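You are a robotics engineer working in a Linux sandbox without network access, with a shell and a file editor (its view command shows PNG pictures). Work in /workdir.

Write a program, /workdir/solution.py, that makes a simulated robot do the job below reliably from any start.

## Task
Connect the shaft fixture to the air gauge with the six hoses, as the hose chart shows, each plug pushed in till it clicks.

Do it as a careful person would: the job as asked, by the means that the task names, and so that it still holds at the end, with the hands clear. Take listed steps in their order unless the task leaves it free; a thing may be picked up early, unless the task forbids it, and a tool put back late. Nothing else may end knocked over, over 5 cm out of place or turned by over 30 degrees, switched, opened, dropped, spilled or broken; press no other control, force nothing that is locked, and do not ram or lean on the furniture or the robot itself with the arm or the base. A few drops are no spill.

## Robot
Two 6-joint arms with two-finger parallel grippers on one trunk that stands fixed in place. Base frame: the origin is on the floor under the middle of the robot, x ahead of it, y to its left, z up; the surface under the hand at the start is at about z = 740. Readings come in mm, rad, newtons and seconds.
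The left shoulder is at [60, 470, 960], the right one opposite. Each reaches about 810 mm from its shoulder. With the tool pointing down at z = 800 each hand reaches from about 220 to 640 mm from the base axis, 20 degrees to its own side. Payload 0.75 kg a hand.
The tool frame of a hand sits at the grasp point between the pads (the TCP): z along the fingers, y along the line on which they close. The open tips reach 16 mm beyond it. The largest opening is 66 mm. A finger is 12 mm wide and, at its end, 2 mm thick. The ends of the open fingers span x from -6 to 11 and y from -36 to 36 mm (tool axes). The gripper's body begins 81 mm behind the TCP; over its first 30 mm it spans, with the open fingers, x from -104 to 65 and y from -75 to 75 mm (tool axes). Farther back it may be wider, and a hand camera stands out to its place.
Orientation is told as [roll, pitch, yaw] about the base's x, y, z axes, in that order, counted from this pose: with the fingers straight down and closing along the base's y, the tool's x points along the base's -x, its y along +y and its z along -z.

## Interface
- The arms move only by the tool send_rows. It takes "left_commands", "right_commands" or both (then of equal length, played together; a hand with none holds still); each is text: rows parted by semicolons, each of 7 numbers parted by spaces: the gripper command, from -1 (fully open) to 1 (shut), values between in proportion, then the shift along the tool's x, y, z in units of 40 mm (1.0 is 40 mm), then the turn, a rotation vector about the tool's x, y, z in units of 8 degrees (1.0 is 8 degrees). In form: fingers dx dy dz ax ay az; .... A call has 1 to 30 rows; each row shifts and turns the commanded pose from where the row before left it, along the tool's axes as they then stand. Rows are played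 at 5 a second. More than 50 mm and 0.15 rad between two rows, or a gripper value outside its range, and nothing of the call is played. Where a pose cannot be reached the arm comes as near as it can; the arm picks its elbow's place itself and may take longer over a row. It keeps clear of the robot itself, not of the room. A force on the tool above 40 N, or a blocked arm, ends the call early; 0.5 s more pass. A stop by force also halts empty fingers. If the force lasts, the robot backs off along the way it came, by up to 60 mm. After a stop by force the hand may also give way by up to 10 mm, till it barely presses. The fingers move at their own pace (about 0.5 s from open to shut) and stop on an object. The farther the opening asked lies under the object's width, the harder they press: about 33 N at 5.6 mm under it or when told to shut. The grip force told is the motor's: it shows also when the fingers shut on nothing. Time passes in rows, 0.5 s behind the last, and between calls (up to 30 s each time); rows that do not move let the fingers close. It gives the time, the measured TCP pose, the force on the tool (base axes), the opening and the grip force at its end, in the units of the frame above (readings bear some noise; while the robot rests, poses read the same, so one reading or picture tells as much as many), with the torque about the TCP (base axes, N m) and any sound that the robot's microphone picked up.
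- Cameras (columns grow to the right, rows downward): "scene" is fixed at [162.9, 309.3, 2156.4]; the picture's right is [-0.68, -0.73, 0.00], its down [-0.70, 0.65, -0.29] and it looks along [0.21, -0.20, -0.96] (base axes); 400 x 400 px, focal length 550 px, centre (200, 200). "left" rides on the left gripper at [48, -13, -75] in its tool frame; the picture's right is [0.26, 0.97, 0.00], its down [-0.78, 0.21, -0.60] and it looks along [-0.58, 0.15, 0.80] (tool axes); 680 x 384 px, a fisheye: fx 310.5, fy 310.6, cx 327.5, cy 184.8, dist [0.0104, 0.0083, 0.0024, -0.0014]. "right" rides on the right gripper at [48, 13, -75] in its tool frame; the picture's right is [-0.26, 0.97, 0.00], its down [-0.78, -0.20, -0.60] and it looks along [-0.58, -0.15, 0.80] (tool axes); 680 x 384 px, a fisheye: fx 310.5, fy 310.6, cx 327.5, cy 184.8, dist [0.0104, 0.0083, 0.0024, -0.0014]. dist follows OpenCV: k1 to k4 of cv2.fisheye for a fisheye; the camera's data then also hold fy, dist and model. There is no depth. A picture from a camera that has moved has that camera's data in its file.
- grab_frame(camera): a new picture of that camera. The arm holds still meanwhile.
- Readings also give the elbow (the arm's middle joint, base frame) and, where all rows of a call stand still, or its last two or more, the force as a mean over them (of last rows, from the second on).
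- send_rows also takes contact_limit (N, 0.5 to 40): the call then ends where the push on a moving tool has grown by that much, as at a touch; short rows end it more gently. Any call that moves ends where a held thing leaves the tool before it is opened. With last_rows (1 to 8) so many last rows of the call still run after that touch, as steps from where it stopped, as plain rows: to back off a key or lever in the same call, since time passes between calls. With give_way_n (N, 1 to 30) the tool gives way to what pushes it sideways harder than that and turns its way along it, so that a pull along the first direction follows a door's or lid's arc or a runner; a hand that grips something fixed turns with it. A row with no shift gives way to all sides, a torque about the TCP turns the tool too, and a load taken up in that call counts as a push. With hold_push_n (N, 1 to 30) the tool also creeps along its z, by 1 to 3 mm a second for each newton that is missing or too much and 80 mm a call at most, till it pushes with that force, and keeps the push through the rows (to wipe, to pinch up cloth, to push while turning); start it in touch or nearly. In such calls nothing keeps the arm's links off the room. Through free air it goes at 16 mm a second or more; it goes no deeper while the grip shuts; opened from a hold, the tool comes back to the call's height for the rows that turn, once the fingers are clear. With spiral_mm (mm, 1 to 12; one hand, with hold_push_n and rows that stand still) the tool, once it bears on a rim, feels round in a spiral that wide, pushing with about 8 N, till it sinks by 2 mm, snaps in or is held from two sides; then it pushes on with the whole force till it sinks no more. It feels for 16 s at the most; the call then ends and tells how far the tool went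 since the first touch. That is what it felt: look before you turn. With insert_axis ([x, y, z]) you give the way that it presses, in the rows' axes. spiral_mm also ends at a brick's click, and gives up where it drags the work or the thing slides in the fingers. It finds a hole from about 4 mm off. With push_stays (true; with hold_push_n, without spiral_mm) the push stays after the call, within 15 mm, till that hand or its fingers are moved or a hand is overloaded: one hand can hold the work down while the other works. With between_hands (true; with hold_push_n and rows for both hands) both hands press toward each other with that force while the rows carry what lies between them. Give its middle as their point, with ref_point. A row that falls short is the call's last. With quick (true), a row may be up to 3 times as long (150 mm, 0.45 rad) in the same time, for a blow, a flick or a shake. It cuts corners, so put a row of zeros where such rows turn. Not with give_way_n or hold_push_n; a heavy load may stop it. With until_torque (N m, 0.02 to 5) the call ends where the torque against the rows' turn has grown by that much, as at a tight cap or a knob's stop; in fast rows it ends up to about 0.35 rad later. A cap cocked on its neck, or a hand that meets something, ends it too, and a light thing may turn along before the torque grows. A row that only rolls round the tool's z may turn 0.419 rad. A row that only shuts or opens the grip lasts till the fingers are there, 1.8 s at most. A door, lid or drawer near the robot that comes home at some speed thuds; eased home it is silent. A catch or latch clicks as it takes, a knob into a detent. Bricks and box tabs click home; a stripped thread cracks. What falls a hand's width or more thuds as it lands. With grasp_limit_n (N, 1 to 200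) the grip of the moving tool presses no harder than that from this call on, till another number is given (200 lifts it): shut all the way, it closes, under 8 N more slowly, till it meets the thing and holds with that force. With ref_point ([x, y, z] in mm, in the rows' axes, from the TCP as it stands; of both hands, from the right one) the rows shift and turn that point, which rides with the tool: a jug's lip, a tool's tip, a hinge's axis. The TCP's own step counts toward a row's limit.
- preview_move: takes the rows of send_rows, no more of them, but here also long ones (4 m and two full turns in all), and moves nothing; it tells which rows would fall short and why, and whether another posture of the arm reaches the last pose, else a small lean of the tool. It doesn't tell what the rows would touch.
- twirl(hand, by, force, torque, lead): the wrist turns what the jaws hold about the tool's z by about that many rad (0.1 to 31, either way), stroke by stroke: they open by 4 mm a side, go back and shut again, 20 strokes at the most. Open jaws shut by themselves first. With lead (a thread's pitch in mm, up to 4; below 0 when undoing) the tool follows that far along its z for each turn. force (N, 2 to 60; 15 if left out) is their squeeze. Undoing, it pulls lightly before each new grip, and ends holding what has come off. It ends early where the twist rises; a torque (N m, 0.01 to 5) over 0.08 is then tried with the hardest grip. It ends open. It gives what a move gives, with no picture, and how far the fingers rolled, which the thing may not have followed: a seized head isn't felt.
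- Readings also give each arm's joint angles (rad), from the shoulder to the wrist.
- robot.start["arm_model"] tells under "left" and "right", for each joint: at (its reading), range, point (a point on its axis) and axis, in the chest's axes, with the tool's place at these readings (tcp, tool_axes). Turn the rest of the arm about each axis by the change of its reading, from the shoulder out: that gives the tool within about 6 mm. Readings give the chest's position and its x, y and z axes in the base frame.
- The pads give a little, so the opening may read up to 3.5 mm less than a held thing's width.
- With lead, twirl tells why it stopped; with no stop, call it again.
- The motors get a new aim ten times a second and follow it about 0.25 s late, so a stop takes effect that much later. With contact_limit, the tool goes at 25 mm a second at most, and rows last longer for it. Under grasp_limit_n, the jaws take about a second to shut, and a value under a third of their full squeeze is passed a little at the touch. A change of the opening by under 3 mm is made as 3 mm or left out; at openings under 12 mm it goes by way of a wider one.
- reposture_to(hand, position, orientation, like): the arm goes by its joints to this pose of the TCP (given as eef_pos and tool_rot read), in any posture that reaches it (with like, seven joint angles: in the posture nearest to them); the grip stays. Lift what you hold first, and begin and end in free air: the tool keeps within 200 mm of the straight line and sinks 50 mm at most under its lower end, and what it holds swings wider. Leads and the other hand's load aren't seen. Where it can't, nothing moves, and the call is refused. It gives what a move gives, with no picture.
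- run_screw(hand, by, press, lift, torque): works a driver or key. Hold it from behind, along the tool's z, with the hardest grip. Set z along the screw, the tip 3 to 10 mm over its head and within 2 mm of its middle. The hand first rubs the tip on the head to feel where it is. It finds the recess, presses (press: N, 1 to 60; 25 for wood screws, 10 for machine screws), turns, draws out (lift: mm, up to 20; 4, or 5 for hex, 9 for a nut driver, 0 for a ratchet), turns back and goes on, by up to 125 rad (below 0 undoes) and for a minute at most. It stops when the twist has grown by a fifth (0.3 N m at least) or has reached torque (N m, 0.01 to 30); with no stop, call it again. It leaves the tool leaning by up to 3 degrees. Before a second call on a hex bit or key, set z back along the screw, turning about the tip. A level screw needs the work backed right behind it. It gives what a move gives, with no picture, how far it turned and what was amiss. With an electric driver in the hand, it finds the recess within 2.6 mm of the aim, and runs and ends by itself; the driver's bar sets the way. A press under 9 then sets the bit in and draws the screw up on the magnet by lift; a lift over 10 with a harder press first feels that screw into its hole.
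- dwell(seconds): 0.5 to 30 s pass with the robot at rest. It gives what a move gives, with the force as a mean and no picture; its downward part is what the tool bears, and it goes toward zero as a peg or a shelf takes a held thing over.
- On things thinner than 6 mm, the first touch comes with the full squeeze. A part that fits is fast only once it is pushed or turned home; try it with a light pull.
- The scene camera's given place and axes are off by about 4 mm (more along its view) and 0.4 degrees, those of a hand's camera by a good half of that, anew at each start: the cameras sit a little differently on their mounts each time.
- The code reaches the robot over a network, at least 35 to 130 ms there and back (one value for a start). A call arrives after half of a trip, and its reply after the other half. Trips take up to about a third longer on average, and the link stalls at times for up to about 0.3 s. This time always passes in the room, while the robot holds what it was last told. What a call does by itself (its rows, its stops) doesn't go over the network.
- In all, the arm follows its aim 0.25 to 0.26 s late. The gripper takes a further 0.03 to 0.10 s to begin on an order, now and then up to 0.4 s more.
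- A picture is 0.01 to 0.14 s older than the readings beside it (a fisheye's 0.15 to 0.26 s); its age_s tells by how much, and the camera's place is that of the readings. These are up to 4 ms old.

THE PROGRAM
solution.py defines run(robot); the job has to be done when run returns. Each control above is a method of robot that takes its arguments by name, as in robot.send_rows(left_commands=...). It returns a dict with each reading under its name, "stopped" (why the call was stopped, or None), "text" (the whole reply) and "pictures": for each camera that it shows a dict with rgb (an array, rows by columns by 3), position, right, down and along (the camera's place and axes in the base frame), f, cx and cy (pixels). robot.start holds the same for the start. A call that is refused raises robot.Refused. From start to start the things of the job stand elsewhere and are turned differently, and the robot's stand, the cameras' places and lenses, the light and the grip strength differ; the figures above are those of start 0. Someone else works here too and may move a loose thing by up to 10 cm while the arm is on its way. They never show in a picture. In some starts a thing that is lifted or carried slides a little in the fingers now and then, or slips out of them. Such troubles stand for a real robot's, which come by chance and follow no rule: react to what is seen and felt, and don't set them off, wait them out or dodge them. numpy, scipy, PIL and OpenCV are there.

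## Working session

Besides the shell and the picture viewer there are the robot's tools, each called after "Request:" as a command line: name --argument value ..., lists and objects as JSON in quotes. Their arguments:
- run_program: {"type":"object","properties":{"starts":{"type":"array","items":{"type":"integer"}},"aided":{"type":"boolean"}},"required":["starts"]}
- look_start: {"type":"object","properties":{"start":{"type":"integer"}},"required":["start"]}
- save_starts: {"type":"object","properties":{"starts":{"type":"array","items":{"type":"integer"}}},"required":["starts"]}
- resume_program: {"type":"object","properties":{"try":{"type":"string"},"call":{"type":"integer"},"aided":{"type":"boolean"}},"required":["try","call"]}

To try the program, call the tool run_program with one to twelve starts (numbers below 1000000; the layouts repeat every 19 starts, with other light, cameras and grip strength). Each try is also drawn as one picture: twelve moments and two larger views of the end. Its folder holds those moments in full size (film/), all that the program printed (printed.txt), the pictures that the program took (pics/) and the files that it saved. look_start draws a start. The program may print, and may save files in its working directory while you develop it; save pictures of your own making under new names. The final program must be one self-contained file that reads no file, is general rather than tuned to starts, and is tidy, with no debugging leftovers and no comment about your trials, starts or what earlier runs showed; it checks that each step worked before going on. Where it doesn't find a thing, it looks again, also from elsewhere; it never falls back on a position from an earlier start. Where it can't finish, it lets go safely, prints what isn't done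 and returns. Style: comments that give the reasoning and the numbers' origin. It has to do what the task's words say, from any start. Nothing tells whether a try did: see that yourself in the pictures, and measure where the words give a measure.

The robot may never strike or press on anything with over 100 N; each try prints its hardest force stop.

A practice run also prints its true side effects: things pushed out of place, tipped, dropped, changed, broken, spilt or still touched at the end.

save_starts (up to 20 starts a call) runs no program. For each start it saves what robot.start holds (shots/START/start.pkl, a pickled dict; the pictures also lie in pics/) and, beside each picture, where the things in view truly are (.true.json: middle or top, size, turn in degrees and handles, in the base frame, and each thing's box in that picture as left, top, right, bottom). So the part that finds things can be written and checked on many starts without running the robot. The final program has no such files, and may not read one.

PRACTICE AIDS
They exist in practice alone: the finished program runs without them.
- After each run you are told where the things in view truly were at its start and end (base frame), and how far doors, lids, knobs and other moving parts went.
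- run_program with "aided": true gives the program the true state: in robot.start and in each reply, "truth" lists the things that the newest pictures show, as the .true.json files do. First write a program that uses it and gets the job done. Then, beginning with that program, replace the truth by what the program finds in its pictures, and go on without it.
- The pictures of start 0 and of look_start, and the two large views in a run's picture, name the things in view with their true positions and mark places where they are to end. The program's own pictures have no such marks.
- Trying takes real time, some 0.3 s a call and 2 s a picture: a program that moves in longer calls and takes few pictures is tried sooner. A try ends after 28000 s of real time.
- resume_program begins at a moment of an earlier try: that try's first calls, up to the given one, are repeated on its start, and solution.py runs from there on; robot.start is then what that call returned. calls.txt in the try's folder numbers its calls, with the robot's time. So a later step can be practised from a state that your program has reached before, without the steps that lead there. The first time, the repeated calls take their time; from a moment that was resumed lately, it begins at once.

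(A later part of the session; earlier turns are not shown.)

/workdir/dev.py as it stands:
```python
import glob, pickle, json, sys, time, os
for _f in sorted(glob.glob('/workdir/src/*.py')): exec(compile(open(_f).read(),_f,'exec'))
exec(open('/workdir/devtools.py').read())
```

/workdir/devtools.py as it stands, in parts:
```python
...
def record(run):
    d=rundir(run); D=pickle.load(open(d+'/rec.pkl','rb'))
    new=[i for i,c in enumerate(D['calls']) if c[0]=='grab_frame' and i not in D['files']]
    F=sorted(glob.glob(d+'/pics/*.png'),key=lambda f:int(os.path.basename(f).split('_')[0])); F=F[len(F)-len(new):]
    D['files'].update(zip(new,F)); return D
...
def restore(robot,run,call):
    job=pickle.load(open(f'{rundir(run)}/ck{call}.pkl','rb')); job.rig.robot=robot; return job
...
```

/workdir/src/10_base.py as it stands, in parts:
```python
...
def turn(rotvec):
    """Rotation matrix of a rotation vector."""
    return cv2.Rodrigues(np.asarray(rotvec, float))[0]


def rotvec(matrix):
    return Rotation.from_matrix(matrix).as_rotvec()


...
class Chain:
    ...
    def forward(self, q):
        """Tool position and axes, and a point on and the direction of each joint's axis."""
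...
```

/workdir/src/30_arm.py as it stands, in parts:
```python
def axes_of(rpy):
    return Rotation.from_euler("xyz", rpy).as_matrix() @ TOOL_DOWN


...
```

Request:
resume_program --try "014_start22" --call 70

```text
start 22: the program ran to its end; ended at 167 s after 54 calls; force stops 0; side effects: ag blue hose a is still touched; picture: runs/015_start22/film.png
truly, at the start (base frame, mm): red air hose middle [309.0, 53.0, 743.0]; red hose plug middle [436.0, 86.0, 747.0], turned -169.0 degrees; red hose plug middle [439.0, 30.0, 747.0], turned 178.0 degrees; blue air hose middle [317.0, -95.0, 746.0]; blue hose plug middle [435.0, -146.0, 747.0], turned -98.0 degrees; blue hose plug middle [411.0, -194.0, 747.0], turned -139.0 degrees; yellow air hose middle [320.0, 311.0, 743.0]; yellow hose plug middle [443.0, 264.0, 747.0], turned 148.0 degrees; yellow hose plug middle [413.0, 217.0, 747.0], turned 146.0 degrees; green air hose middle [352.0, -399.0, 743.0]; green hose plug middle [481.0, -370.0, 747.0], turned -171.0 degrees; green hose plug middle [481.0, -426.0, 747.0], turned 174.0 degrees; black air hose middle [329.0, -53.0, 744.0]; black hose plug middle [453.0, -7.0, 747.0], turned 110.0 degrees; black hose plug middle [461.0, -62.0, 747.0], turned 102.0 degrees; white air hose middle [288.0, -267.0, 743.0]
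truly, at the end (base frame, mm): red air hose middle [309.0, 53.0, 743.0]; red hose plug middle [436.0, 86.0, 747.0], turned -169.0 degrees; red hose plug middle [439.0, 30.0, 747.0], turned 178.0 degrees; blue air hose middle [355.0, -126.0, 754.0]; blue hose plug middle [507.0, -145.0, 786.0], turned -106.0 degrees; blue hose plug middle [424.0, -220.0, 747.0], turned -124.0 degrees; yellow air hose middle [320.0, 311.0, 743.0]; yellow hose plug middle [443.0, 264.0, 747.0], turned 148.0 degrees; yellow hose plug middle [413.0, 217.0, 747.0], turned 146.0 degrees; green air hose middle [352.0, -399.0, 743.0]; green hose plug middle [481.0, -370.0, 747.0], turned -171.0 degrees; green hose plug middle [481.0, -426.0, 747.0], turned 174.0 degrees; black air hose middle [329.0, -50.0, 744.0]; black hose plug middle [453.0, -7.0, 747.0], turned 107.0 degrees; black hose plug middle [461.0, -62.0, 747.0], turned 108.0 degrees; white air hose middle [288.0, -267.0, 743.0]
```

```bash
cd /workdir && cat runs/015*/out.txt | cut -d' ' -f2-
```

```text
0 -45 [-0.3 -0.6 -0.5] [ -6. -11. -12.  -6.  -3.   1.]
0 -39 [-0.9 -1.2 -1.1] [ -6. -10. -16.  -8.  -1.   2.]
0 -33 [-0.8 -1.6 -1.2] [ -6.  -9. -18.  -4.   1.  -2.]
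0 -27 [-0.6 -1.7 -0.5] [ -5.  -9. -15.  -9.  -3.   3.]
0 -21 [-0.8 -0.2 -1.6] [ -7. -13. -12.  -9.  -2.   3.]
0 -15 [-1.4 -1.5 -1.9] [ -7. -10. -21.   1.   4.  -9.]
0 -9 [-0.7 -1.4 -1.5] [ -7. -11. -18.   3.   2. -14.]
0 -3 [-1.1 -1.1 -3. ] [ -8. -12. -21.   4.   8. -16.]
1 -45 [-0.5 -1.4 -1.5] [ -7.  -9. -24.  10.  12. -18.]
1 -39 [-0.8 -1.1 -1.6] [ -7.  -9. -23.   5.  11. -13.]
1 -33 [-1.3 -1.8 -1.3] [ -7.  -7. -26.   7.  10. -14.]
1 -27 [ 0.  -2.6 -0.6] [ -4.  -7. -23.   3.   8. -10.]
1 -21 [ 0.  -1.3 -1.3] [ -4.  -9. -20.  -3.  10.  -3.]
1 -15 [ 0.7 -2.1 -0.9] [ -2.  -8. -22.  -1.  12.  -3.]
1 -9 [-0.5 -2.  -1.6] [ -3.  -7. -26.  -1.  14.  -5.]
1 -3 [-1.  -2.2 -1.3] [ -4.  -5. -27.  -0.  12.  -6.]
2 -45 [-1.6 -2.6 -1.4] [ -6.  -5. -30.   7.  13. -16.]
2 -39 [1.3 0.6 0.1] [ -5.  -7. -26.   6.  14.  -8.]
2 -33 [0.5 1.2 0.5] [ -7.  -6. -29.   9.  15. -15.]
2 -27 [1.9 0.3 1.1] [ -6.  -8. -23.  13.   6. -18.]
2 -21 [ 0.6 -0.8 -0.9] [ -7.  -8. -29.  17.  12. -22.]
2 -15 [0.9 0.9 0.6] [ -9. -11. -22.  15.   5. -23.]
2 -9 [ 0.5 -0.3 -0.2] [ -9. -10. -27.  18.  11. -24.]
2 -3 [ 0.2 -1.3  0.2] [ -7.  -8. -31.  16.  11. -23.]
3 -45 [-1.  -3.5 -2.6] [ -6.  -9. -30.  17.  12. -26.]
3 -39 [-0.  -0.4 -0.4] [ -7.  -8. -29.   9.  10. -17.]
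3 -33 [ 1.5  0.3 -0.5] [ -6. -12. -23.   8.   7. -15.]
3 -27 [1.  1.5 2.3] [ -8. -10. -19.   3.   2. -13.]
3 -21 [ 0.4 -1.8 -0. ] [ -4.  -7. -29.   6.  11. -14.]
3 -15 [ 0.4  1.  -0.2] [ -5.  -9. -26.   3.  11. -11.]
3 -9 [ 0.4  0.6 -0.3] [ -4.  -9. -26.   3.  12. -13.]
3 -3 [-0.4 -0.5 -0.8] [ -7.  -9. -33.  20.  14. -29.]
4 -45 [ 0.3 -6.8 -1. ] [ -0.  -2. -38.  24.  16. -26.]
4 -39 [-0.6 -4.7 -1.6] [ -4.  -5. -33.  20.  13. -21.]
4 -33 [-0.5 -2.7 -2.4] [ -7. -10. -26.  18.   9. -24.]
4 -27 [-0.9 -3.5 -2.7] [ -6.  -9. -30.  19.  12. -24.]
4 -21 [-1.1 -3.3 -2.7] [ -6.  -8. -32.  18.  14. -21.]
4 -15 [-0.9 -1.7 -2.8] [ -7. -10. -27.  15.  14. -19.]
4 -9 [-1.5 -2.7 -2. ] [ -6.  -6. -31.  11.  13. -14.]
4 -3 [-1.2 -2.6 -2.6] [ -6.  -8. -29.  11.  13. -16.]
5 -45 [ 0.1 -2.8 -0.8] [ -5.  -7. -24.  11.   7. -16.]
5 -39 [-0.  -0.1 -0.4] [ -7.  -8. -24.   9.   7. -15.]
5 -33 [ 0.  -0.3  0.3] [ -7.  -6. -27.   9.   8. -14.]
5 -27 [ 0.5 -0.6 -1.6] [ -6.  -9. -30.  11.  13. -17.]
5 -21 [0.  1.5 0. ] [ -8. -10. -25.   5.   6. -12.]
5 -15 [0.8 2.  1. ] [ -8. -11. -20.   1.   5.  -6.]
5 -9 [-0.8  0.   0.3] [ -8.  -6. -29.   5.  11. -13.]
5 -3 [ 0.2 -1.2  1.3] [ -9.  -5. -30.  15.   4. -19.]
```

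```bash
cd /workdir && cat > t27.py <<'E'
from dev import *
job=restore(None,'014_start22',70); arm=job.arms[1]; D=record('015_start22'); A=arm.aim
print(D['calls'][3][2]['text'][:900]); print(D['calls'][3][1])
for i,(n,k,r) in enumerate(D['calls']):
    for row in k['right_commands'].split(';'):
        x=np.array(row.split(),float); p,R=A; A=(p+R@x[1:4]*40,R@turn(np.radians(8*x[4:])))
    p,R=np.array(r['right_eef_pos']),axes_of(r['right_tool_rot']); q=np.array(r['right_joint angles'])[JOINTS]; p2,R2,_,_=arm.chain.forward(q)
    if i<45: print(i,(p-A[0]).round(1),(rotvec(R@A[1].T)*1000).round(0),'| fk-read',(p2-p).round(1),(rotvec(R2@R.T)*1000).round(0))
E
python t27.py
```

```text
clock: 97.7
left_eef_pos: [297.2, 410.1, 944.5]
left_tool_rot: [0.049, 0.0, -0.04]
left_force: [4.1, -1.8, 0.5]
left_wrist_torque: [0.02, 0.02, 0.05]
left_width: 66.1
left_gripper_force: 0.2
left_joint angles: [0.286, -0.286, 0.0, 2.271, -0.052, 1.171, 0.265]
left_elbow: [33.9, 478.1, 1265.1]
right_eef_pos: [467.1, -139.9, 796.8]
right_tool_rot: [0.003, -0.445, 0.009]
right_force: [-5.9, -5.1, 0.9]
right_wrist_torque: [0.04, -0.06, 0.0]
right_width: 14.6
right_gripper_force: 33.0
right_joint angles: [0.798, 0.637, 0.0, 1.614, -0.534, 0.635, 1.18]
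right_elbow: [218.1, -307.9, 1166.1]
right joints allow a turn about the tool's z of: [1.745, -4.189]
chest position: [0.2, -0.0, 960.1]
chest axes: [[1.0, 0.0, 0.0], [0.0, 1.0, 0.0], [0.0, 0.0, 1.0]]
{'right_commands': '1.00000 -0.04547 -0.00169 0.02193 0.00141 -0.00086 0.00004;1.00000 -0.04545 -0.00169 0.02193 0.00141 -0.00085 0.00005;1.00000 -0.04544 -0.00168 0.02193 0.00142 -0.00085 0.00006;1.00000 0.00000 0.00000 0.00000 0.00000 0.00000 0.00000'}
0 [ -0.8  -6.6 -18.7] [-23.  22.  -4.] | fk-read [-0.3 -0.  -0.5] [-2.  1. -0.]
1 [-7.2 -2.2 -9.6] [-16.  20.   2.] | fk-read [0.  0.3 0.1] [-1.  1. -1.]
2 [ -7.8  -2.7 -10.1] [-16.  22.   2.] | fk-read [ 0.5 -0.3  0.2] [-1. -2. -2.]
3 [ -7.8  -3.  -10.3] [-16.  21.   2.] | fk-read [-0.5  0.4 -0.1] [0. 1. 1.]
4 [-7.5 -3.  -9.7] [-15.  23.   1.] | fk-read [-0.1  0.3 -0.4] [1. 0. 1.]
5 [ -7.8  -1.4 -10.8] [-15.  23.   3.] | fk-read [-0.3 -0.1  0.2] [ 1. -0. -0.]
6 [ -8.4  -2.5 -11.4] [-14.  20.   1.] | fk-read [ 0.2 -0.4 -0.3] [-1.  0. -1.]
7 [ -7.8  -2.1 -11.1] [-14.  18.  -3.] | fk-read [-0.1  0.4 -0.2] [ 3. -0.  1.]
8 [ -8.2  -1.7 -12.7] [-11.  18.  -1.] | fk-read [ 0.1 -0.3 -0.1] [-1.  0.  0.]
9 [ -2.3  -5.1 -19.2] [-30.  26.  -6.] | fk-read [-0.1 -0.1  0.1] [ 1. -1.  1.]
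10 [ -7.5  -3.  -10.8] [-11.  13.   2.] | fk-read [0.2 0.4 0.1] [0. 0. 0.]
11 [ -7.8  -2.6 -10.8] [-11.  15.   3.] | fk-read [-0.1  0.1 -0.2] [-1. -0. -0.]
12 [ -8.4  -3.1 -10.6] [-12.  16.   2.] | fk-read [-0.2 -0.2 -0.1] [ 1.  0. -0.]
13 [ -7.   -3.8 -10. ] [-12.  16.   0.] | fk-read [ 0.  -0.3  0.3] [1. 0. 1.]
14 [ -7.1  -2.5 -10.7] [-9. 18.  4.] | fk-read [ 0.  -0.2 -0.6] [-1. -1. -0.]
15 [ -6.4  -3.3 -10.5] [-9. 17.  4.] | fk-read [-0.1 -0.2 -0.5] [-1.  1. -0.]
16 [ -7.6  -3.  -11.2] [-8. 18.  4.] | fk-read [-0.1 -0.2 -0.4] [-1.  1. -1.]
17 [ -8.1  -3.  -11. ] [-10.  18.   4.] | fk-read [ 0.2 -0.5 -0.2] [ 1.  1. -1.]
18 [ -4.   -7.6 -18.3] [-28.  20.  -5.] | fk-read [-0.3 -0.5 -0.3] [-1.  1.  0.]
19 [ -8.6  -4.1 -10.6] [-11.  16.   1.] | fk-read [-0.1 -0.4 -0.3] [ 1.  2. -0.]
20 [ -7.5  -3.3 -10.5] [-12.  15.   7.] | fk-read [-0.3 -0.6 -0.4] [-2.  1. -1.]
21 [ -8.2  -3.  -10.7] [-10.  14.   5.] | fk-read [ 0.1 -0.3  0.5] [ 0. -1. -1.]
22 [ -7.2  -3.5 -10.3] [-16.  12.   1.] | fk-read [-0.1 -0.2 -0.4] [-1.  1. -0.]
23 [ -7.9  -4.  -12. ] [-16.  13.   1.] | fk-read [ 0.2 -0.1  0.2] [-0. -1.  1.]
24 [ -8.   -2.7 -11.7] [-17.  13.  -1.] | fk-read [ 0.1  0.2 -0. ] [2. 0. 1.]
25 [ -8.2  -2.8 -12.4] [-16.  12.   2.] | fk-read [-0.2 -0.3 -0.4] [-1.  1. -0.]
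26 [ -8.7  -3.8 -12.6] [-17.  14.  -0.] | fk-read [-0.3  0.3 -0. ] [-0. -0.  1.]
27 [ -4.2  -7.8 -22. ] [-31.  24.  -7.] | fk-read [0.6 0.4 1.1] [ 2. -2.  0.]
28 [ -8.   -4.9 -11.8] [-15.  13.  -1.] | fk-read [ 0.5 -0.2  0.5] [ 1. -1. -1.]
29 [ -8.8  -4.4 -12. ] [-16.  17.   1.] | fk-read [-0.2 -0.2 -0.4] [-2.  2. -1.]
30 [ -7.9  -4.1 -12.9] [-18.  18.  -0.] | fk-read [-0.5 -0.2 -0.4] [-2.  2.  2.]
31 [ -7.9  -2.7 -10.7] [-15.  18.  -2.] | fk-read [-0.2  0.5 -0.1] [1. 1. 1.]
32 [ -7.9  -4.8 -11.7] [-14.  18.  -1.] | fk-read [-0.3 -0.2  0.2] [-1.  1.  0.]
33 [ -8.   -3.4 -12.1] [-12.  19.   1.] | fk-read [0.6 0.1 0.7] [ 0. -3. -1.]
34 [ -7.9  -3.5 -12.5] [-11.  19.  -1.] | fk-read [-0.4  0.2 -0.1] [-1. -0.  1.]
35 [ -8.7  -4.4 -13.6] [-17.  13.  -2.] | fk-read [ 0.  -0.  -0.1] [0. 1. 2.]
36 [ -2.7 -11.  -19.2] [-25.  20.  -9.] | fk-read [-0.2  0.2 -0. ] [0. 1. 0.]
37 [ -6.7  -8.2 -10.5] [-17.   9.  -0.] | fk-read [-0.2 -0.2 -0.5] [ 0.  2. -0.]
38 [ -7.7  -6.1 -11. ] [-18.  11.   3.] | fk-read [0.1 0.2 0.4] [ 1. -1.  1.]
39 [ -7.7  -3.9 -11.8] [-18.  12.   1.] | fk-read [-0.  -0.2  0.1] [ 0. -0.  2.]
40 [ -8.   -4.6 -12.2] [-17.  12.   2.] | fk-read [-0.7 -0.1 -0.8] [-1.  2.  2.]
41 [ -8.3  -4.4 -12.3] [-17.  12.   4.] | fk-read [ 0.3 -0.4 -0. ] [ 0.  1. -1.]
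42 [ -8.   -2.8 -12.5] [-14.  13.   5.] | fk-read [ 0.2 -0.3  0.2] [-0.  1. -2.]
43 [ -8.7  -3.6 -11.7] [-15.  15.   5.] | fk-read [0.  0.7 0.5] [ 2. -1. -0.]
44 [ -8.3  -3.3 -12.4] [-14.  15.   3.] | fk-read [-0.2  0.4  0.4] [-0. -0.  2.]
```

```bash
cd /workdir && ls && wc -l src/*.py && cat src/10_base.py src/15_shapes.py
```

```text
__pycache__
aims.py
ba.py
ba2.py
dev.py
devtools.py
face0.py
fr.py
lib0.py
mont.py
old
pics
runs
shots
show.py
solution.py
src
start0
t1.py
t10.py
t11.py
t12.py
t13.py
t14.py
t15.py
t16.py
t17.py
t18.py
t19.py
t2.py
t20.py
t21.py
t22.py
t23.py
t24.py
t25.py
t26.py
t27.py
t3.py
t4.py
t5.py
t6.py
t7.py
t8.py
t9.py
v
  158 src/10_base.py
  141 src/15_shapes.py
  287 src/20_survey.py
  143 src/25_plugs.py
  187 src/30_arm.py
   70 src/35_setup.py
   75 src/40_grasp.py
  220 src/50_job.py
 1281 total
import functools

import cv2
import numpy as np
from scipy.optimize import least_squares
from scipy.spatial import ConvexHull
from scipy.spatial.transform import Rotation

HANDS = ("left", "right")
UP = np.array([0.0, 0.0, 1.0])
TOOL_DOWN = np.diag([-1.0, 1.0, -1.0])      # the tool's axes at roll = pitch = yaw = 0
JOINTS = [0, 1, 3, 4, 5, 6]                 # the third of the seven listed joints is a dummy

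BENCH_Z = 740.0
PITCH = 34.0
SOCKET_Z = BENCH_Z + 45.0


def unit(v):
    v = np.asarray(v, float)
    return v / (np.linalg.norm(v, axis=-1, keepdims=True) + 1e-12)


def turn(rotvec):
    """Rotation matrix of a rotation vector."""
    return cv2.Rodrigues(np.asarray(rotvec, float))[0]


def rotvec(matrix):
    return Rotation.from_matrix(matrix).as_rotvec()


def nearest_rotation(matrix):
    u, _, vt = np.linalg.svd(matrix)
    return u @ vt


def heading(yaw):
    return np.array([np.cos(yaw), np.sin(yaw), 0.0])


def tool_axes(lean, yaw=0.0, roll=0.0):
    """Tool axes with the fingertips leaning forward along `yaw`, rolled about that line."""
    return Rotation.from_euler("ZXY", [yaw, roll, -lean]).as_matrix() @ TOOL_DOWN


class Camera:
    """A picture with its lens and its place (axes as columns: right, down, along)."""

    def __init__(self, data):
        self.rgb = np.asarray(data["rgb"])[..., :3]
        self.focal = np.array([data["f"], data.get("fy", data["f"])], float)
        self.centre = np.array([data["cx"], data["cy"]], float)
        self.dist = data.get("dist") if data.get("model") == "fisheye" else None
        self.R = nearest_rotation(np.array([data["right"], data["down"], data["along"]], float).T)
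        self.p = np.array(data["position"], float)

    def _stretch(self, angle):
        k, a = self.dist, angle * angle
        return 1 + a * (k[0] + a * (k[1] + a * (k[2] + a * k[3])))

    def pixel_of(self, q):
        """Pixel of a point given in the camera's own axes."""
        if self.dist is None:
            scale = 1 / np.maximum(q[..., 2], 1e-6)
        else:
            r = np.hypot(q[..., 0], q[..., 1]) + 1e-9
            angle = np.minimum(np.arctan2(r, q[..., 2]), 1.5)
            scale = angle * self._stretch(angle) / r
        return q[..., :2] * scale[..., None] * self.focal + self.centre

    def project(self, points):
        return self.pixel_of((np.asarray(points, float) - self.p) @ self.R)

    def ray_of(self, pixels):
        """Unit rays, in the camera's own axes."""
        xy = (np.asarray(pixels, float) - self.centre) / self.focal
        r = np.linalg.norm(xy, axis=-1, keepdims=True) + 1e-9
        angle = np.arctan(r) if self.dist is None else r
        if self.dist is not None:
            for _ in range(6):
                angle = r / self._stretch(angle)
        return np.concatenate([xy / r * np.sin(angle), np.cos(angle)], axis=-1)

    def rays(self, pixels):
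        return self.ray_of(pixels) @ self.R.T

    def shows(self, points):
        """Which points fall into the picture, and inside the fisheye's round field."""
        uv = self.project(points)
        inside = ((uv > 2) & (uv < np.array(self.rgb.shape[1::-1]) - 3)).all(-1)
        return inside & (np.linalg.norm(uv - self.centre, axis=-1) < 335)

    def log_rgb(self):
        return np.log(cv2.GaussianBlur(self.rgb.astype(np.float32), (0, 0), 0.7) + 15)

    def sample(self, points, image=None):
        """The picture's values at an array (rows, columns, 3) of points; 0 outside."""
        uv = self.project(points).astype(np.float32)
        image = self.rgb if image is None else image
        return cv2.remap(image, uv[..., 0], uv[..., 1], cv2.INTER_LINEAR)


def plane_grid(origin, across, down, half_width, half_height, step):
    """Points of a plane as a picture: `across` along its columns, `down` along its rows."""
    u = np.arange(-round(half_width / step), round(half_width / step) + 1) * step
    v = np.arange(-round(half_height / step), round(half_height / step) + 1) * step
    return origin + u[None, :, None] * across + v[:, None, None] * down


class Chain:
    """An arm's kinematics, from the arm model that the robot tells."""

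    def __init__(self, model, chest):
        self.at = np.array(model["at"])[JOINTS]
        self.points = np.array(model["point"])[JOINTS] + chest
        self.axes = unit(np.array(model["axis"])[JOINTS])
        self.limits = np.array(model["range"])[JOINTS]
        self.tcp = np.array(model["tcp"]) + chest
        self.tool = nearest_rotation(np.array(model["tool_axes"]).T)
        self.shoulder, elbow, wrist = self.points[[1, 2, 4]]
        self.links = np.linalg.norm([elbow - self.shoulder, wrist - elbow], axis=1)
        self.wrist_in_tool = (wrist - self.tcp) @ self.tool

    def forward(self, q):
        """Tool position and axes, and a point on and the direction of each joint's axis."""
        R, t, points, axes = np.eye(3), np.zeros(3), [], []
        for point, axis, angle in zip(self.points, self.axes, q - self.at):
            points.append(R @ point + t)
            axes.append(R @ axis)
            step = turn(axis * angle)
            t, R = t + R @ (point - step @ point), R @ step
        return R @ self.tcp + t, R @ self.tool, np.array(points), np.array(axes)

    def stretch(self, p, R):
        """How many mm the wrist lies short of the arm's full length."""
        return self.links.sum() - np.linalg.norm(p + R @ self.wrist_in_tool - self.shoulder)

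    def inverse(self, p, R):
        """Joint angles for a pose, with the elbow up and the wrist bent down; None if too far."""
        if self.stretch(p, R) < 0.5:
            return None
        line = p + R @ self.wrist_in_tool - self.shoulder
        span, (upper, fore) = np.linalg.norm(line), self.links
        radial = unit(np.cross(self.axes[1], UP))
        rise = [np.arctan2(link[2], link @ radial) for link in np.diff(self.points[[1, 2, 4]], axis=0)]
        upper_rise = np.arcsin(line[2] / span) + np.arccos((upper ** 2 + span ** 2 - fore ** 2) / (2 * upper * span))
        bend = np.arccos((span ** 2 - upper ** 2 - fore ** 2) / (2 * upper * fore))
        swing = np.arctan2(line[1], line[0]) - np.arctan2(radial[1], radial[0])
        q = np.r_[self.at[:3] + [swing * self.axes[0, 2], rise[0] - upper_rise, bend - (rise[0] - rise[1])], 0, 0, 0]
        # With the wrist straight, its three turns are Euler angles about the forearm.
        _, straight, _, axes = self.forward(q)
        basis = nearest_rotation(np.c_[np.cross(axes[4], axes[3]), axes[4], axes[3]])
        m = basis.T @ R @ straight.T @ basis
        q[3:] = np.arctan2(m[1, 2], m[0, 2]), np.arccos(np.clip(m[2, 2], -1, 1)), np.arctan2(m[2, 1], -m[2, 0])
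        q[5] *= np.sign(axes[3] @ axes[5])
        return q
class Solid:
    """A convex body, given by its corners."""

    def __init__(self, corners):
        self.corners = np.array(corners, float)
        hull = ConvexHull(self.corners)
        self.planes = np.unique(hull.equations.round(5), axis=0)
        normals = hull.equations[:, :3]
        pairs = [(i, j, np.delete(hull.simplices[i], k)) for i, row in enumerate(hull.neighbors)
                 for k, j in enumerate(row) if i < j and normals[i] @ normals[j] < 0.999]
        self.edges = np.array([self.corners[ends] for _, _, ends in pairs])
        self.sides = np.array([normals[[i, j]] for i, j, _ in pairs])

    def outline(self, eye, creases=True):
        """The edges that show from `eye`, cut into pieces of 5 mm at most."""
        facing = (unit(eye - self.edges[:, :1]) * self.sides).sum(-1) > 0
        sharp = creases & ((self.sides[:, 0] * self.sides[:, 1]).sum(-1) < 0.75)
        pieces = []
        for a, b in self.edges[facing.any(1) & (sharp | ~facing.all(1))]:
            cuts = np.linspace(a, b, int(np.ceil(np.linalg.norm(b - a) / 5)) + 1)
            pieces += zip(cuts, cuts[1:])
        return np.array(pieces).reshape(-1, 2, 3)

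    def distance(self, points):
        """How far points lie outside, at least; below 0 inside."""
        return (points @ self.planes[:, :3].T + self.planes[:, 3]).max(-1)

    def hides(self, eye, points, margin=-0.2):
        """Which lines of sight pass through the body, grown by `margin` mm."""
        outside = self.planes[:, :3] @ eye + self.planes[:, 3] - margin
        rate = (points - eye) @ self.planes[:, :3].T + 1e-9
        crossing = -outside / rate
        return np.where(rate < 0, crossing, 0).max(-1) < np.where(rate > 0, crossing, 1).min(-1).clip(max=1)


def box(origin, ahead, depth, half_width, height):
    return Solid([origin + x * ahead + y * np.cross(UP, ahead) + z * UP
                  for x in depth for y in (-half_width, half_width) for z in height])


def lathe(sides, *rings):
    """A body round the x axis through rings of (x, radius), with a corner on the y axis."""
    angles = np.arange(sides) * 2 * np.pi / sides
    return Solid([(x, r * np.cos(a), r * np.sin(a)) for x, r in rings for a in angles])


# A plug, as measured in the hand cameras' pictures, with its middle at 0 and its tip at +x:
# brass nipple, brass hexagon (14 mm across the flats), coloured boot.
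PLUG_TIP, PLUG_SHOULDER, PLUG_RADIUS = 25.0, 11.0, 7.0
PLUG = (lathe(16, (PLUG_TIP, 4.0), (PLUG_SHOULDER, 4.0)),
        lathe(6, (PLUG_SHOULDER, 8.08), (-13.0, 8.08)),
        lathe(16, (-13.0, 6.5), (-17.0, 6.2), (-25.0, 4.0)))


FINGERTIP = np.array([3.0, 0.0, 16.0])      # middle of the fingers' end edge, in the tool frame


def finger(side, opening):
    """A finger's wedge and its knuckle in the tool frame, as triangulated in the pictures."""
    wedge = [(-1.9, 0.2, 16), (7.8, 0.2, 16), (-1.9, 2.1, 16), (7.8, 2.1, 16),
             (-33.6, 8.9, -75), (26.7, 2, -75), (-10, 40, -75), (26.7, 40.6, -75)]
    knuckle = [(x, y, z) for y in (3, 28) for x, z in ((20, -44), (27, -47), (29, -56), (22, -75), (10, -75))]
    return [Solid((np.array(part) + [0, opening / 2, 0]) * [1, side, 1]) for part in (wedge, knuckle)]


@functools.lru_cache(maxsize=None)
def fingers(opening):
    return finger(1, opening) + finger(-1, opening)


@functools.lru_cache(maxsize=None)
def gripper_points(opening):
    """Points along the edges of the fingers and of the gripper's body, in the tool frame."""
    body = Solid([(x, y, z) for x in (-104, 70) for y in (-75, 75) for z in (-81, -160)])
    edges = np.concatenate([part.edges for part in [body, *fingers(opening)]])
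    return np.linspace(edges[:, 0], edges[:, 1], 12).reshape(-1, 3)


def edge_strength(view, pieces, reach):
    """How much the colour changes across each piece of edge, at offsets of up to `reach` pixels.

    Gives the pieces' unit normals in the picture, their lengths, and the strengths (0 to 1) at
    steps of a quarter pixel. Logarithms make a change count alike in light and shade.
    """
    ends = view.project(pieces)
    along = ends[:, 1] - ends[:, 0]
    normals = unit(along[:, ::-1] * [1, -1])
    offsets = np.arange(-4 * reach - 3, 4 * reach + 4) / 4
    change = 0
    for share in (0.1, 0.3, 0.5, 0.7, 0.9):
        uv = ((ends[:, 0] + share * along)[:, None] + offsets[:, None] * normals[:, None]).astype(np.float32)
        line = cv2.remap(view.log_rgb, uv[..., 0], uv[..., 1], cv2.INTER_LINEAR, borderMode=cv2.BORDER_REPLICATE)
        change = change + (line[:, 6:] - line[:, :-6]) / 5
    change = np.linalg.norm(change, axis=-1)
    return normals, np.linalg.norm(along, axis=1), change / (change + 0.15)


def fit_edges(view, pieces_at, pose_of, x, spread):
    """Lay a body's edges on those of a picture; gives the best x and the edges' mean strength.

    pose_of(x) places the body, pieces_at(p, R) lists its visible edges (in its own frame), and
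    `spread` tells how far each number of x may be off. Many trial values are scored at once,
    since each shifts each piece of edge along its normal in proportion.
    """
    first, x, spread = np.array(x, float), np.array(x, float), np.array(spread, float)
    draws = np.random.default_rng(0).normal(size=(2500, len(x)))
    draws[0] = 0
    strength = 0.0
    for scale in (1.0, 0.4, 0.15, 0.06):
        p, R = pose_of(x)
        pieces = pieces_at(p, R)
        pieces = pieces[view.shows(p + pieces.mean(1) @ R.T)]
        if len(pieces) < 8:
            return x, 0.0
        middles = [view.project(q + pieces.mean(1) @ S.T) for q, S in map(pose_of, [x, *(x + np.diag(spread) / 50)])]
        moves = (np.array(middles[1:]) - middles[0]) * 50
        reach = int(min(40, 2 + 3 * scale * np.linalg.norm(moves, axis=(0, 2)).max()))
        normals, lengths, table = edge_strength(view, p + pieces @ R.T, reach)
        steps = scale * draws
        cells = np.rint(4 * (steps @ (moves * normals).sum(-1) + reach)).astype(int).clip(0, 8 * reach)
        scores = table[np.arange(len(pieces)), cells] @ lengths / lengths.sum()
        best = np.argmax(scores - 0.003 * (((x - first) / spread + steps) ** 2).sum(1))
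        x, strength = x + steps[best] * spread, scores[best]
    return x, strength


def plug_edges(view, p, R):
    """The pieces of edge that a plug at this pose shows, past itself and past the fingers."""
    eye = (view.p - p) @ R
    pieces = np.concatenate([part.outline(eye) for part in PLUG])
    middles = pieces.mean(1)
    hidden = np.any([part.hides(eye, middles) for part in PLUG], axis=0)
    return pieces[~hidden & ~view.behind_fingers(p + middles @ R.T, 0.3)]


def finger_edges(view, p, R):
    """The outline of the fingers' ends against the bench, with the tool at this pose."""
    eye, parts = (view.p - p) @ R, fingers(round(view.width, 1))
    pieces = np.concatenate([wedge.outline(eye, creases=False) for wedge in parts[::2]])
    middles = pieces.mean(1)
    return pieces[(middles[:, 2] > -30) & ~np.any([knuckle.hides(eye, middles, 2) for knuckle in parts[1::2]], axis=0)]
```

```bash
cd /workdir && cat src/30_arm.py src/35_setup.py
```

```text
def axes_of(rpy):
    return Rotation.from_euler("xyz", rpy).as_matrix() @ TOOL_DOWN


def poses_between(start, end, step):
    """Poses along a straight line, at most `step` mm and 0.11 rad apart; without the start."""
    (p, R), twist = start, rotvec(start[1].T @ end[1])
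    count = int(np.ceil(max(1, np.linalg.norm(end[0] - p) / step, np.linalg.norm(twist) / 0.11)))
    return [(p + (end[0] - p) * share, R @ turn(twist * share)) for share in np.arange(1, count + 1) / count]


def wrist_is_bent(q, leeway=0.0):
    return q[4] > 0.27 - leeway and abs(q[3]) < 1.9 + leeway


class Setback(Exception):
    """A step did not work; the job goes on with another attempt."""


class Arm:
    """One arm, moved in true coordinates.

    Each joint follows its aim like a spring with friction: it sags under the arm's weight and
    trails by a band of friction. Aims are set ahead by both, which are learnt on the way; to
    push, they are set further by the joint's share of the force over its stiffness.
    """
    # N m/rad, from how far each joint trailed while the tool pushed on a socket.
    STIFFNESS = np.array([70.0, 265.0, 227.0, 57.0, 180.0, 20.0])

    def __init__(self, rig, hand):
        self.rig, self.hand = rig, hand
        self.side = 1 if hand == "left" else -1
        self.chain = rig.survey.chains[hand]
        self.aim = p, R = self.read_pose()
        self.opening = 66.0
        self.blocks = []        # those on which this arm is calibrated
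        camera = Camera(rig.robot.start["pictures"][hand])
        self.mount = R.T @ (camera.p - p), R.T @ camera.R
        self.sag = np.array([0.0, -18.0, -7.0, -2.0, 0.0, 0.0]) / 1000
        self.band = np.array([3.5, 9.0, 7.0, 1.5, 1.5, 2.5]) / 1000
        self.doubt = np.tile(np.diag([6.0, 2.5]) ** 2 / 1e6, (3, 1, 1))

    def reading(self, name):
        return self.rig.readings[f"{self.hand}_{name}"]

    def read_pose(self):
        return np.array(self.reading("eef_pos"), float), axes_of(self.reading("tool_rot"))

    @property
    def q(self):
        return np.array(self.reading("joint angles"))[JOINTS]

    def pose(self):
        """The tool's true position and axes."""
        p, R = self.read_pose()
        read_p, read_R, _, _ = self.chain.forward(self.q)
        true_p, true_R, _, _ = self.chain.forward(self.q + self.rig.survey.offsets(self.hand))
        change = true_R @ read_R.T
        return true_p + change @ (p - read_p), change @ R

    def solve(self, p, R):
        """Joint readings at which the tool truly has this pose; None if out of reach."""
        q = self.chain.inverse(p, R)
        return None if q is None else q - self.rig.survey.offsets(self.hand)

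    def solve_bent(self, p, R):
        """As solve, but leaning the tool back as far as it takes to keep the wrist bent: a
        straight wrist would have to spin round."""
        axis = unit(np.cross(UP, p - self.chain.shoulder))
        for _ in range(30):
            q = self.solve(p, R)
            if q is None or wrist_is_bent(q, 0.02):
                break
            R = turn(0.02 * axis) @ R
        return q

    def reaches(self, p, R, slack=12.0):
        """In reach, with the wrist clear of its straight, singular position and of its limits."""
        if self.chain.stretch(p, R) < slack:
            return False
        q = self.solve(p, R)
        low, high = self.chain.limits.T
        return wrist_is_bent(q) and bool(np.all((low + 0.15 < q) & (q < high - 0.15)))

    def play(self, aims, rest, **options):
        """Send the joints through these aims, then hold still for `rest` rows."""
        rows = []
        for q in aims:
            for p, R in poses_between(self.aim, self.chain.forward(q)[:2], 47):
                was_p, was_R = self.aim
                rows.append(np.r_[(p - was_p) @ was_R / 40, np.degrees(rotvec(was_R.T @ R)) / 8])
                self.aim = p, R
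        rows += [np.zeros(6)] * rest
        for first in range(0, len(rows), 30):
            text = ";".join(" ".join(f"{x:.5f}" for x in (1 - self.opening / 33, *row))
                            for row in rows[first:first + 30])
            reply = self.rig.note(self.rig.robot.send_rows(**{f"{self.hand}_commands": text}, **options))
            if reply["stopped"]:
                self.aim = self.read_pose()
                raise Setback(reply["stopped"])

    def move(self, *poses, step=35, rest=1, free=True, **options):
        """Go in straight lines through true poses; `free` says that nothing is touched at the end."""
        last = self.pose()
        q, trailing, aims = self.solve(*last), np.zeros(6), []
        begin = q
        for pose in poses:
            for p, R in poses_between(last, pose, step):
                ahead = self.solve_bent(p, R)
                if ahead is None or q is None:
                    raise Setback("out of reach")
                trailing = np.clip(trailing + (ahead - q) / 0.001, -1, 1)
                aims.append(ahead + self.sag + self.band * trailing)
                q = ahead
            last = pose
        self.play(aims, rest, **options)
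        if self.q[4] < 0 or abs(self.q[3] - q[3]) > 1.5:
            raise Setback("the wrist has flipped over")
        if free:
            self._learn(q - self.solve(*self.pose()), trailing, np.abs(q - begin).max())

    def _learn(self, miss, trailing, travel):
        """Kalman filters for sag and band of the three big joints; the aims carry 2 mrad of noise."""
        miss = np.clip(miss, -0.012, 0.012)
        for joint in np.flatnonzero(np.abs(trailing[:3]) == 1):
            doubt, row = self.doubt[joint], np.array([1.0, trailing[joint]])
            doubt[0, 0] += 0.001 ** 2 + (0.01 * travel) ** 2
            gain = doubt @ row / (row @ doubt @ row + 0.002 ** 2)
            self.sag[joint] += gain[0] * miss[joint]
            self.band[joint] = np.clip(self.band[joint] + gain[1] * miss[joint], 0.001, 0.02)
            doubt -= np.outer(gain, row @ doubt)
        self.sag[3:] += 0.1 * miss[3:].clip(-0.005, 0.005)

    def settle(self, p, R, within, step=15):
        """Go to a pose, and correct until the fingertips are `within` so many mm of their place."""
        for _ in range(5):
            self.move((p, R), step=step, rest=1)
            here, axes = self.pose()
            if np.linalg.norm(here - p + (axes - R) @ FINGERTIP) < within:
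                return

    def press(self, p, R, at, forces, rest=1):
        """Hold a pose while the point `at` pushes on what it touches, with one force a row."""
        q = self.solve(p, R)
        if q is None:
            raise Setback("out of reach")
        _, _, points, axes = self.chain.forward(q + self.rig.survey.offsets(self.hand))
        torques = np.asarray(forces) @ np.cross(axes, at - points).T / 1000
        self.play(q + self.sag + torques / self.STIFFNESS + self.band * np.tanh(torques / 0.3), rest)

    def unwind(self, p, R):
        """Go by the joints to a pose in free air, in the usual posture; this also fixes the aim."""
        q = self.solve(p, R) + self.sag
        self.aim = p, R = self.chain.forward(q)[:2]
        self.rig.note(self.rig.robot.reposture_to(
            hand=self.hand, position=p.tolist(), like=np.insert(q, 2, 0.0).tolist(),
            orientation=Rotation.from_matrix(R @ TOOL_DOWN).as_euler("xyz").tolist()))

    def grip(self, opening, rest=3):
        self.opening = opening
        self.play([], rest)

    def look(self):
        data = self.rig.robot.grab_frame(camera=self.hand)["pictures"][self.hand]
        return self.rig.survey.place(HandView(data, self.hand, self.q, self.reading("width"), self.mount))

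    def facing(self, target, distance, R, through=(-8.0, 0.0, -10.0)):
        """The pose in which the camera sees `target` at this distance, past a point of the tool
        frame: by default the middle of the gap between the fingers."""
        eye = self.mount[0]
        return target - R @ (eye + distance * unit(through - eye)), R


class Rig:
    """The robot, with its latest readings."""

    def __init__(self, robot):
        self.robot, self.readings = robot, robot.start
        chest = np.round(robot.start["chest position"])
        self.survey = Survey({hand: Chain(robot.start["arm_model"][hand], chest) for hand in HANDS})
        self.arms = {hand: Arm(self, hand) for hand in HANDS}
        self.clicks = 0

    def note(self, reply):
        self.readings = reply
        self.clicks += "snap" in str(reply.get("heard")) or "click" in str(reply.get("heard"))
        return reply
def parked(arm):
    """Beside the work and above everything, out of the other arm's way."""
    return np.array([300.0, arm.side * 400.0, 940.0]), tool_axes(0.0)


def anchor_camera(arm):
    """Look at the fingers against the bench, half open, from one place after another."""
    arm.opening = 40.0
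    for y in (400.0, 330.0, 260.0):
        arm.move((np.array([300.0, arm.side * y, 880.0]), tool_axes(np.radians(-5))), rest=3)
        if arm.rig.survey.anchor(arm.look()):
            break
    arm.opening = 66.0


def row_middle(view, row):
    """A guess at the middle of all six sockets: the row goes on where a finger hides its end."""
    step = unit(row[-1] - row[0]) * PITCH
    beyond = np.array([row[0] - step, row[-1] + step])
    hidden = view.behind_fingers(beyond, 5.0) | ~view.shows(beyond)
    return row.mean(0) + (int(hidden[1]) - int(hidden[0])) * step * (6 - len(row)) / 2


def sight_whole_row(arm, name, middle):
    """Find a view that has all six sockets of a block between the fingers."""
    R = tool_axes(np.radians(28), np.radians(-8) * arm.side)
    for shift in (0, 0, 0, 20, -20, 50, -50):
        pose = arm.facing(middle + [0, shift, 0], 300, R, through=(-15.0, 0.0, -20.0))
        if not arm.reaches(*pose):
            continue
        arm.move(pose, rest=3)
        view = arm.look()
        rows = [r for r in socket_rows(view) if block_name(view, r) == name]
        if rows and len(rows[0]) == 6 and arm.rig.survey.adopt(name, rows[0], view):
            return True
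        if rows and not shift:
            middle = row_middle(view, rows[0])
    return False


def calibrate_on(arm, name, views):
    """Look at a block from different sides; each view narrows down the arm's offsets."""
    survey = arm.rig.survey
    for along, distance, lean, yaw, roll in views:
        middle, inward = survey.block(name)
        R = tool_axes(*np.radians([lean, arm.side * yaw, arm.side * roll]))
        pose = arm.facing(middle + np.cross(UP, inward) * arm.side * along, distance, R)
        if arm.reaches(*pose):
            arm.move(pose, rest=3)
            survey.observe(arm.look(), [name], 13)


# Views of a block: the point looked at (mm toward the arm's own side), the camera's distance,
# and the tool's lean, yaw and roll (degrees). They grow in boldness as the doubt shrinks.
FIRST_VIEWS = ((10, 220, 24, -14, -6), (30, 190, 15, -5, 8), (20, 210, 20, -38, 0), (50, 170, 28, 22, -15),
               (60, 130, 25, 0, 0), (0, 130, 27, -5, -14))
FURTHER_VIEWS = ((50, 190, 22, -25, 0), (60, 130, 27, 0, -10))


def survey_blocks(arm, sweep):
    """Find the blocks that have sockets on this arm's side, and calibrate the arm on them."""
    for x, y, z in sweep:
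        arm.move((np.array([x, arm.side * y, z]), tool_axes(np.radians(28), np.radians(-8) * arm.side)), rest=3)
        view = arm.look()
        for name, row in [(block_name(view, row), row) for row in socket_rows(view)]:
            if name in arm.blocks or (arm.side * row[:, 1]).max() < -80:
                continue
            if sight_whole_row(arm, name, row_middle(view, row)):
                calibrate_on(arm, name, FURTHER_VIEWS if arm.blocks else FIRST_VIEWS)
                arm.blocks.append(name)
```

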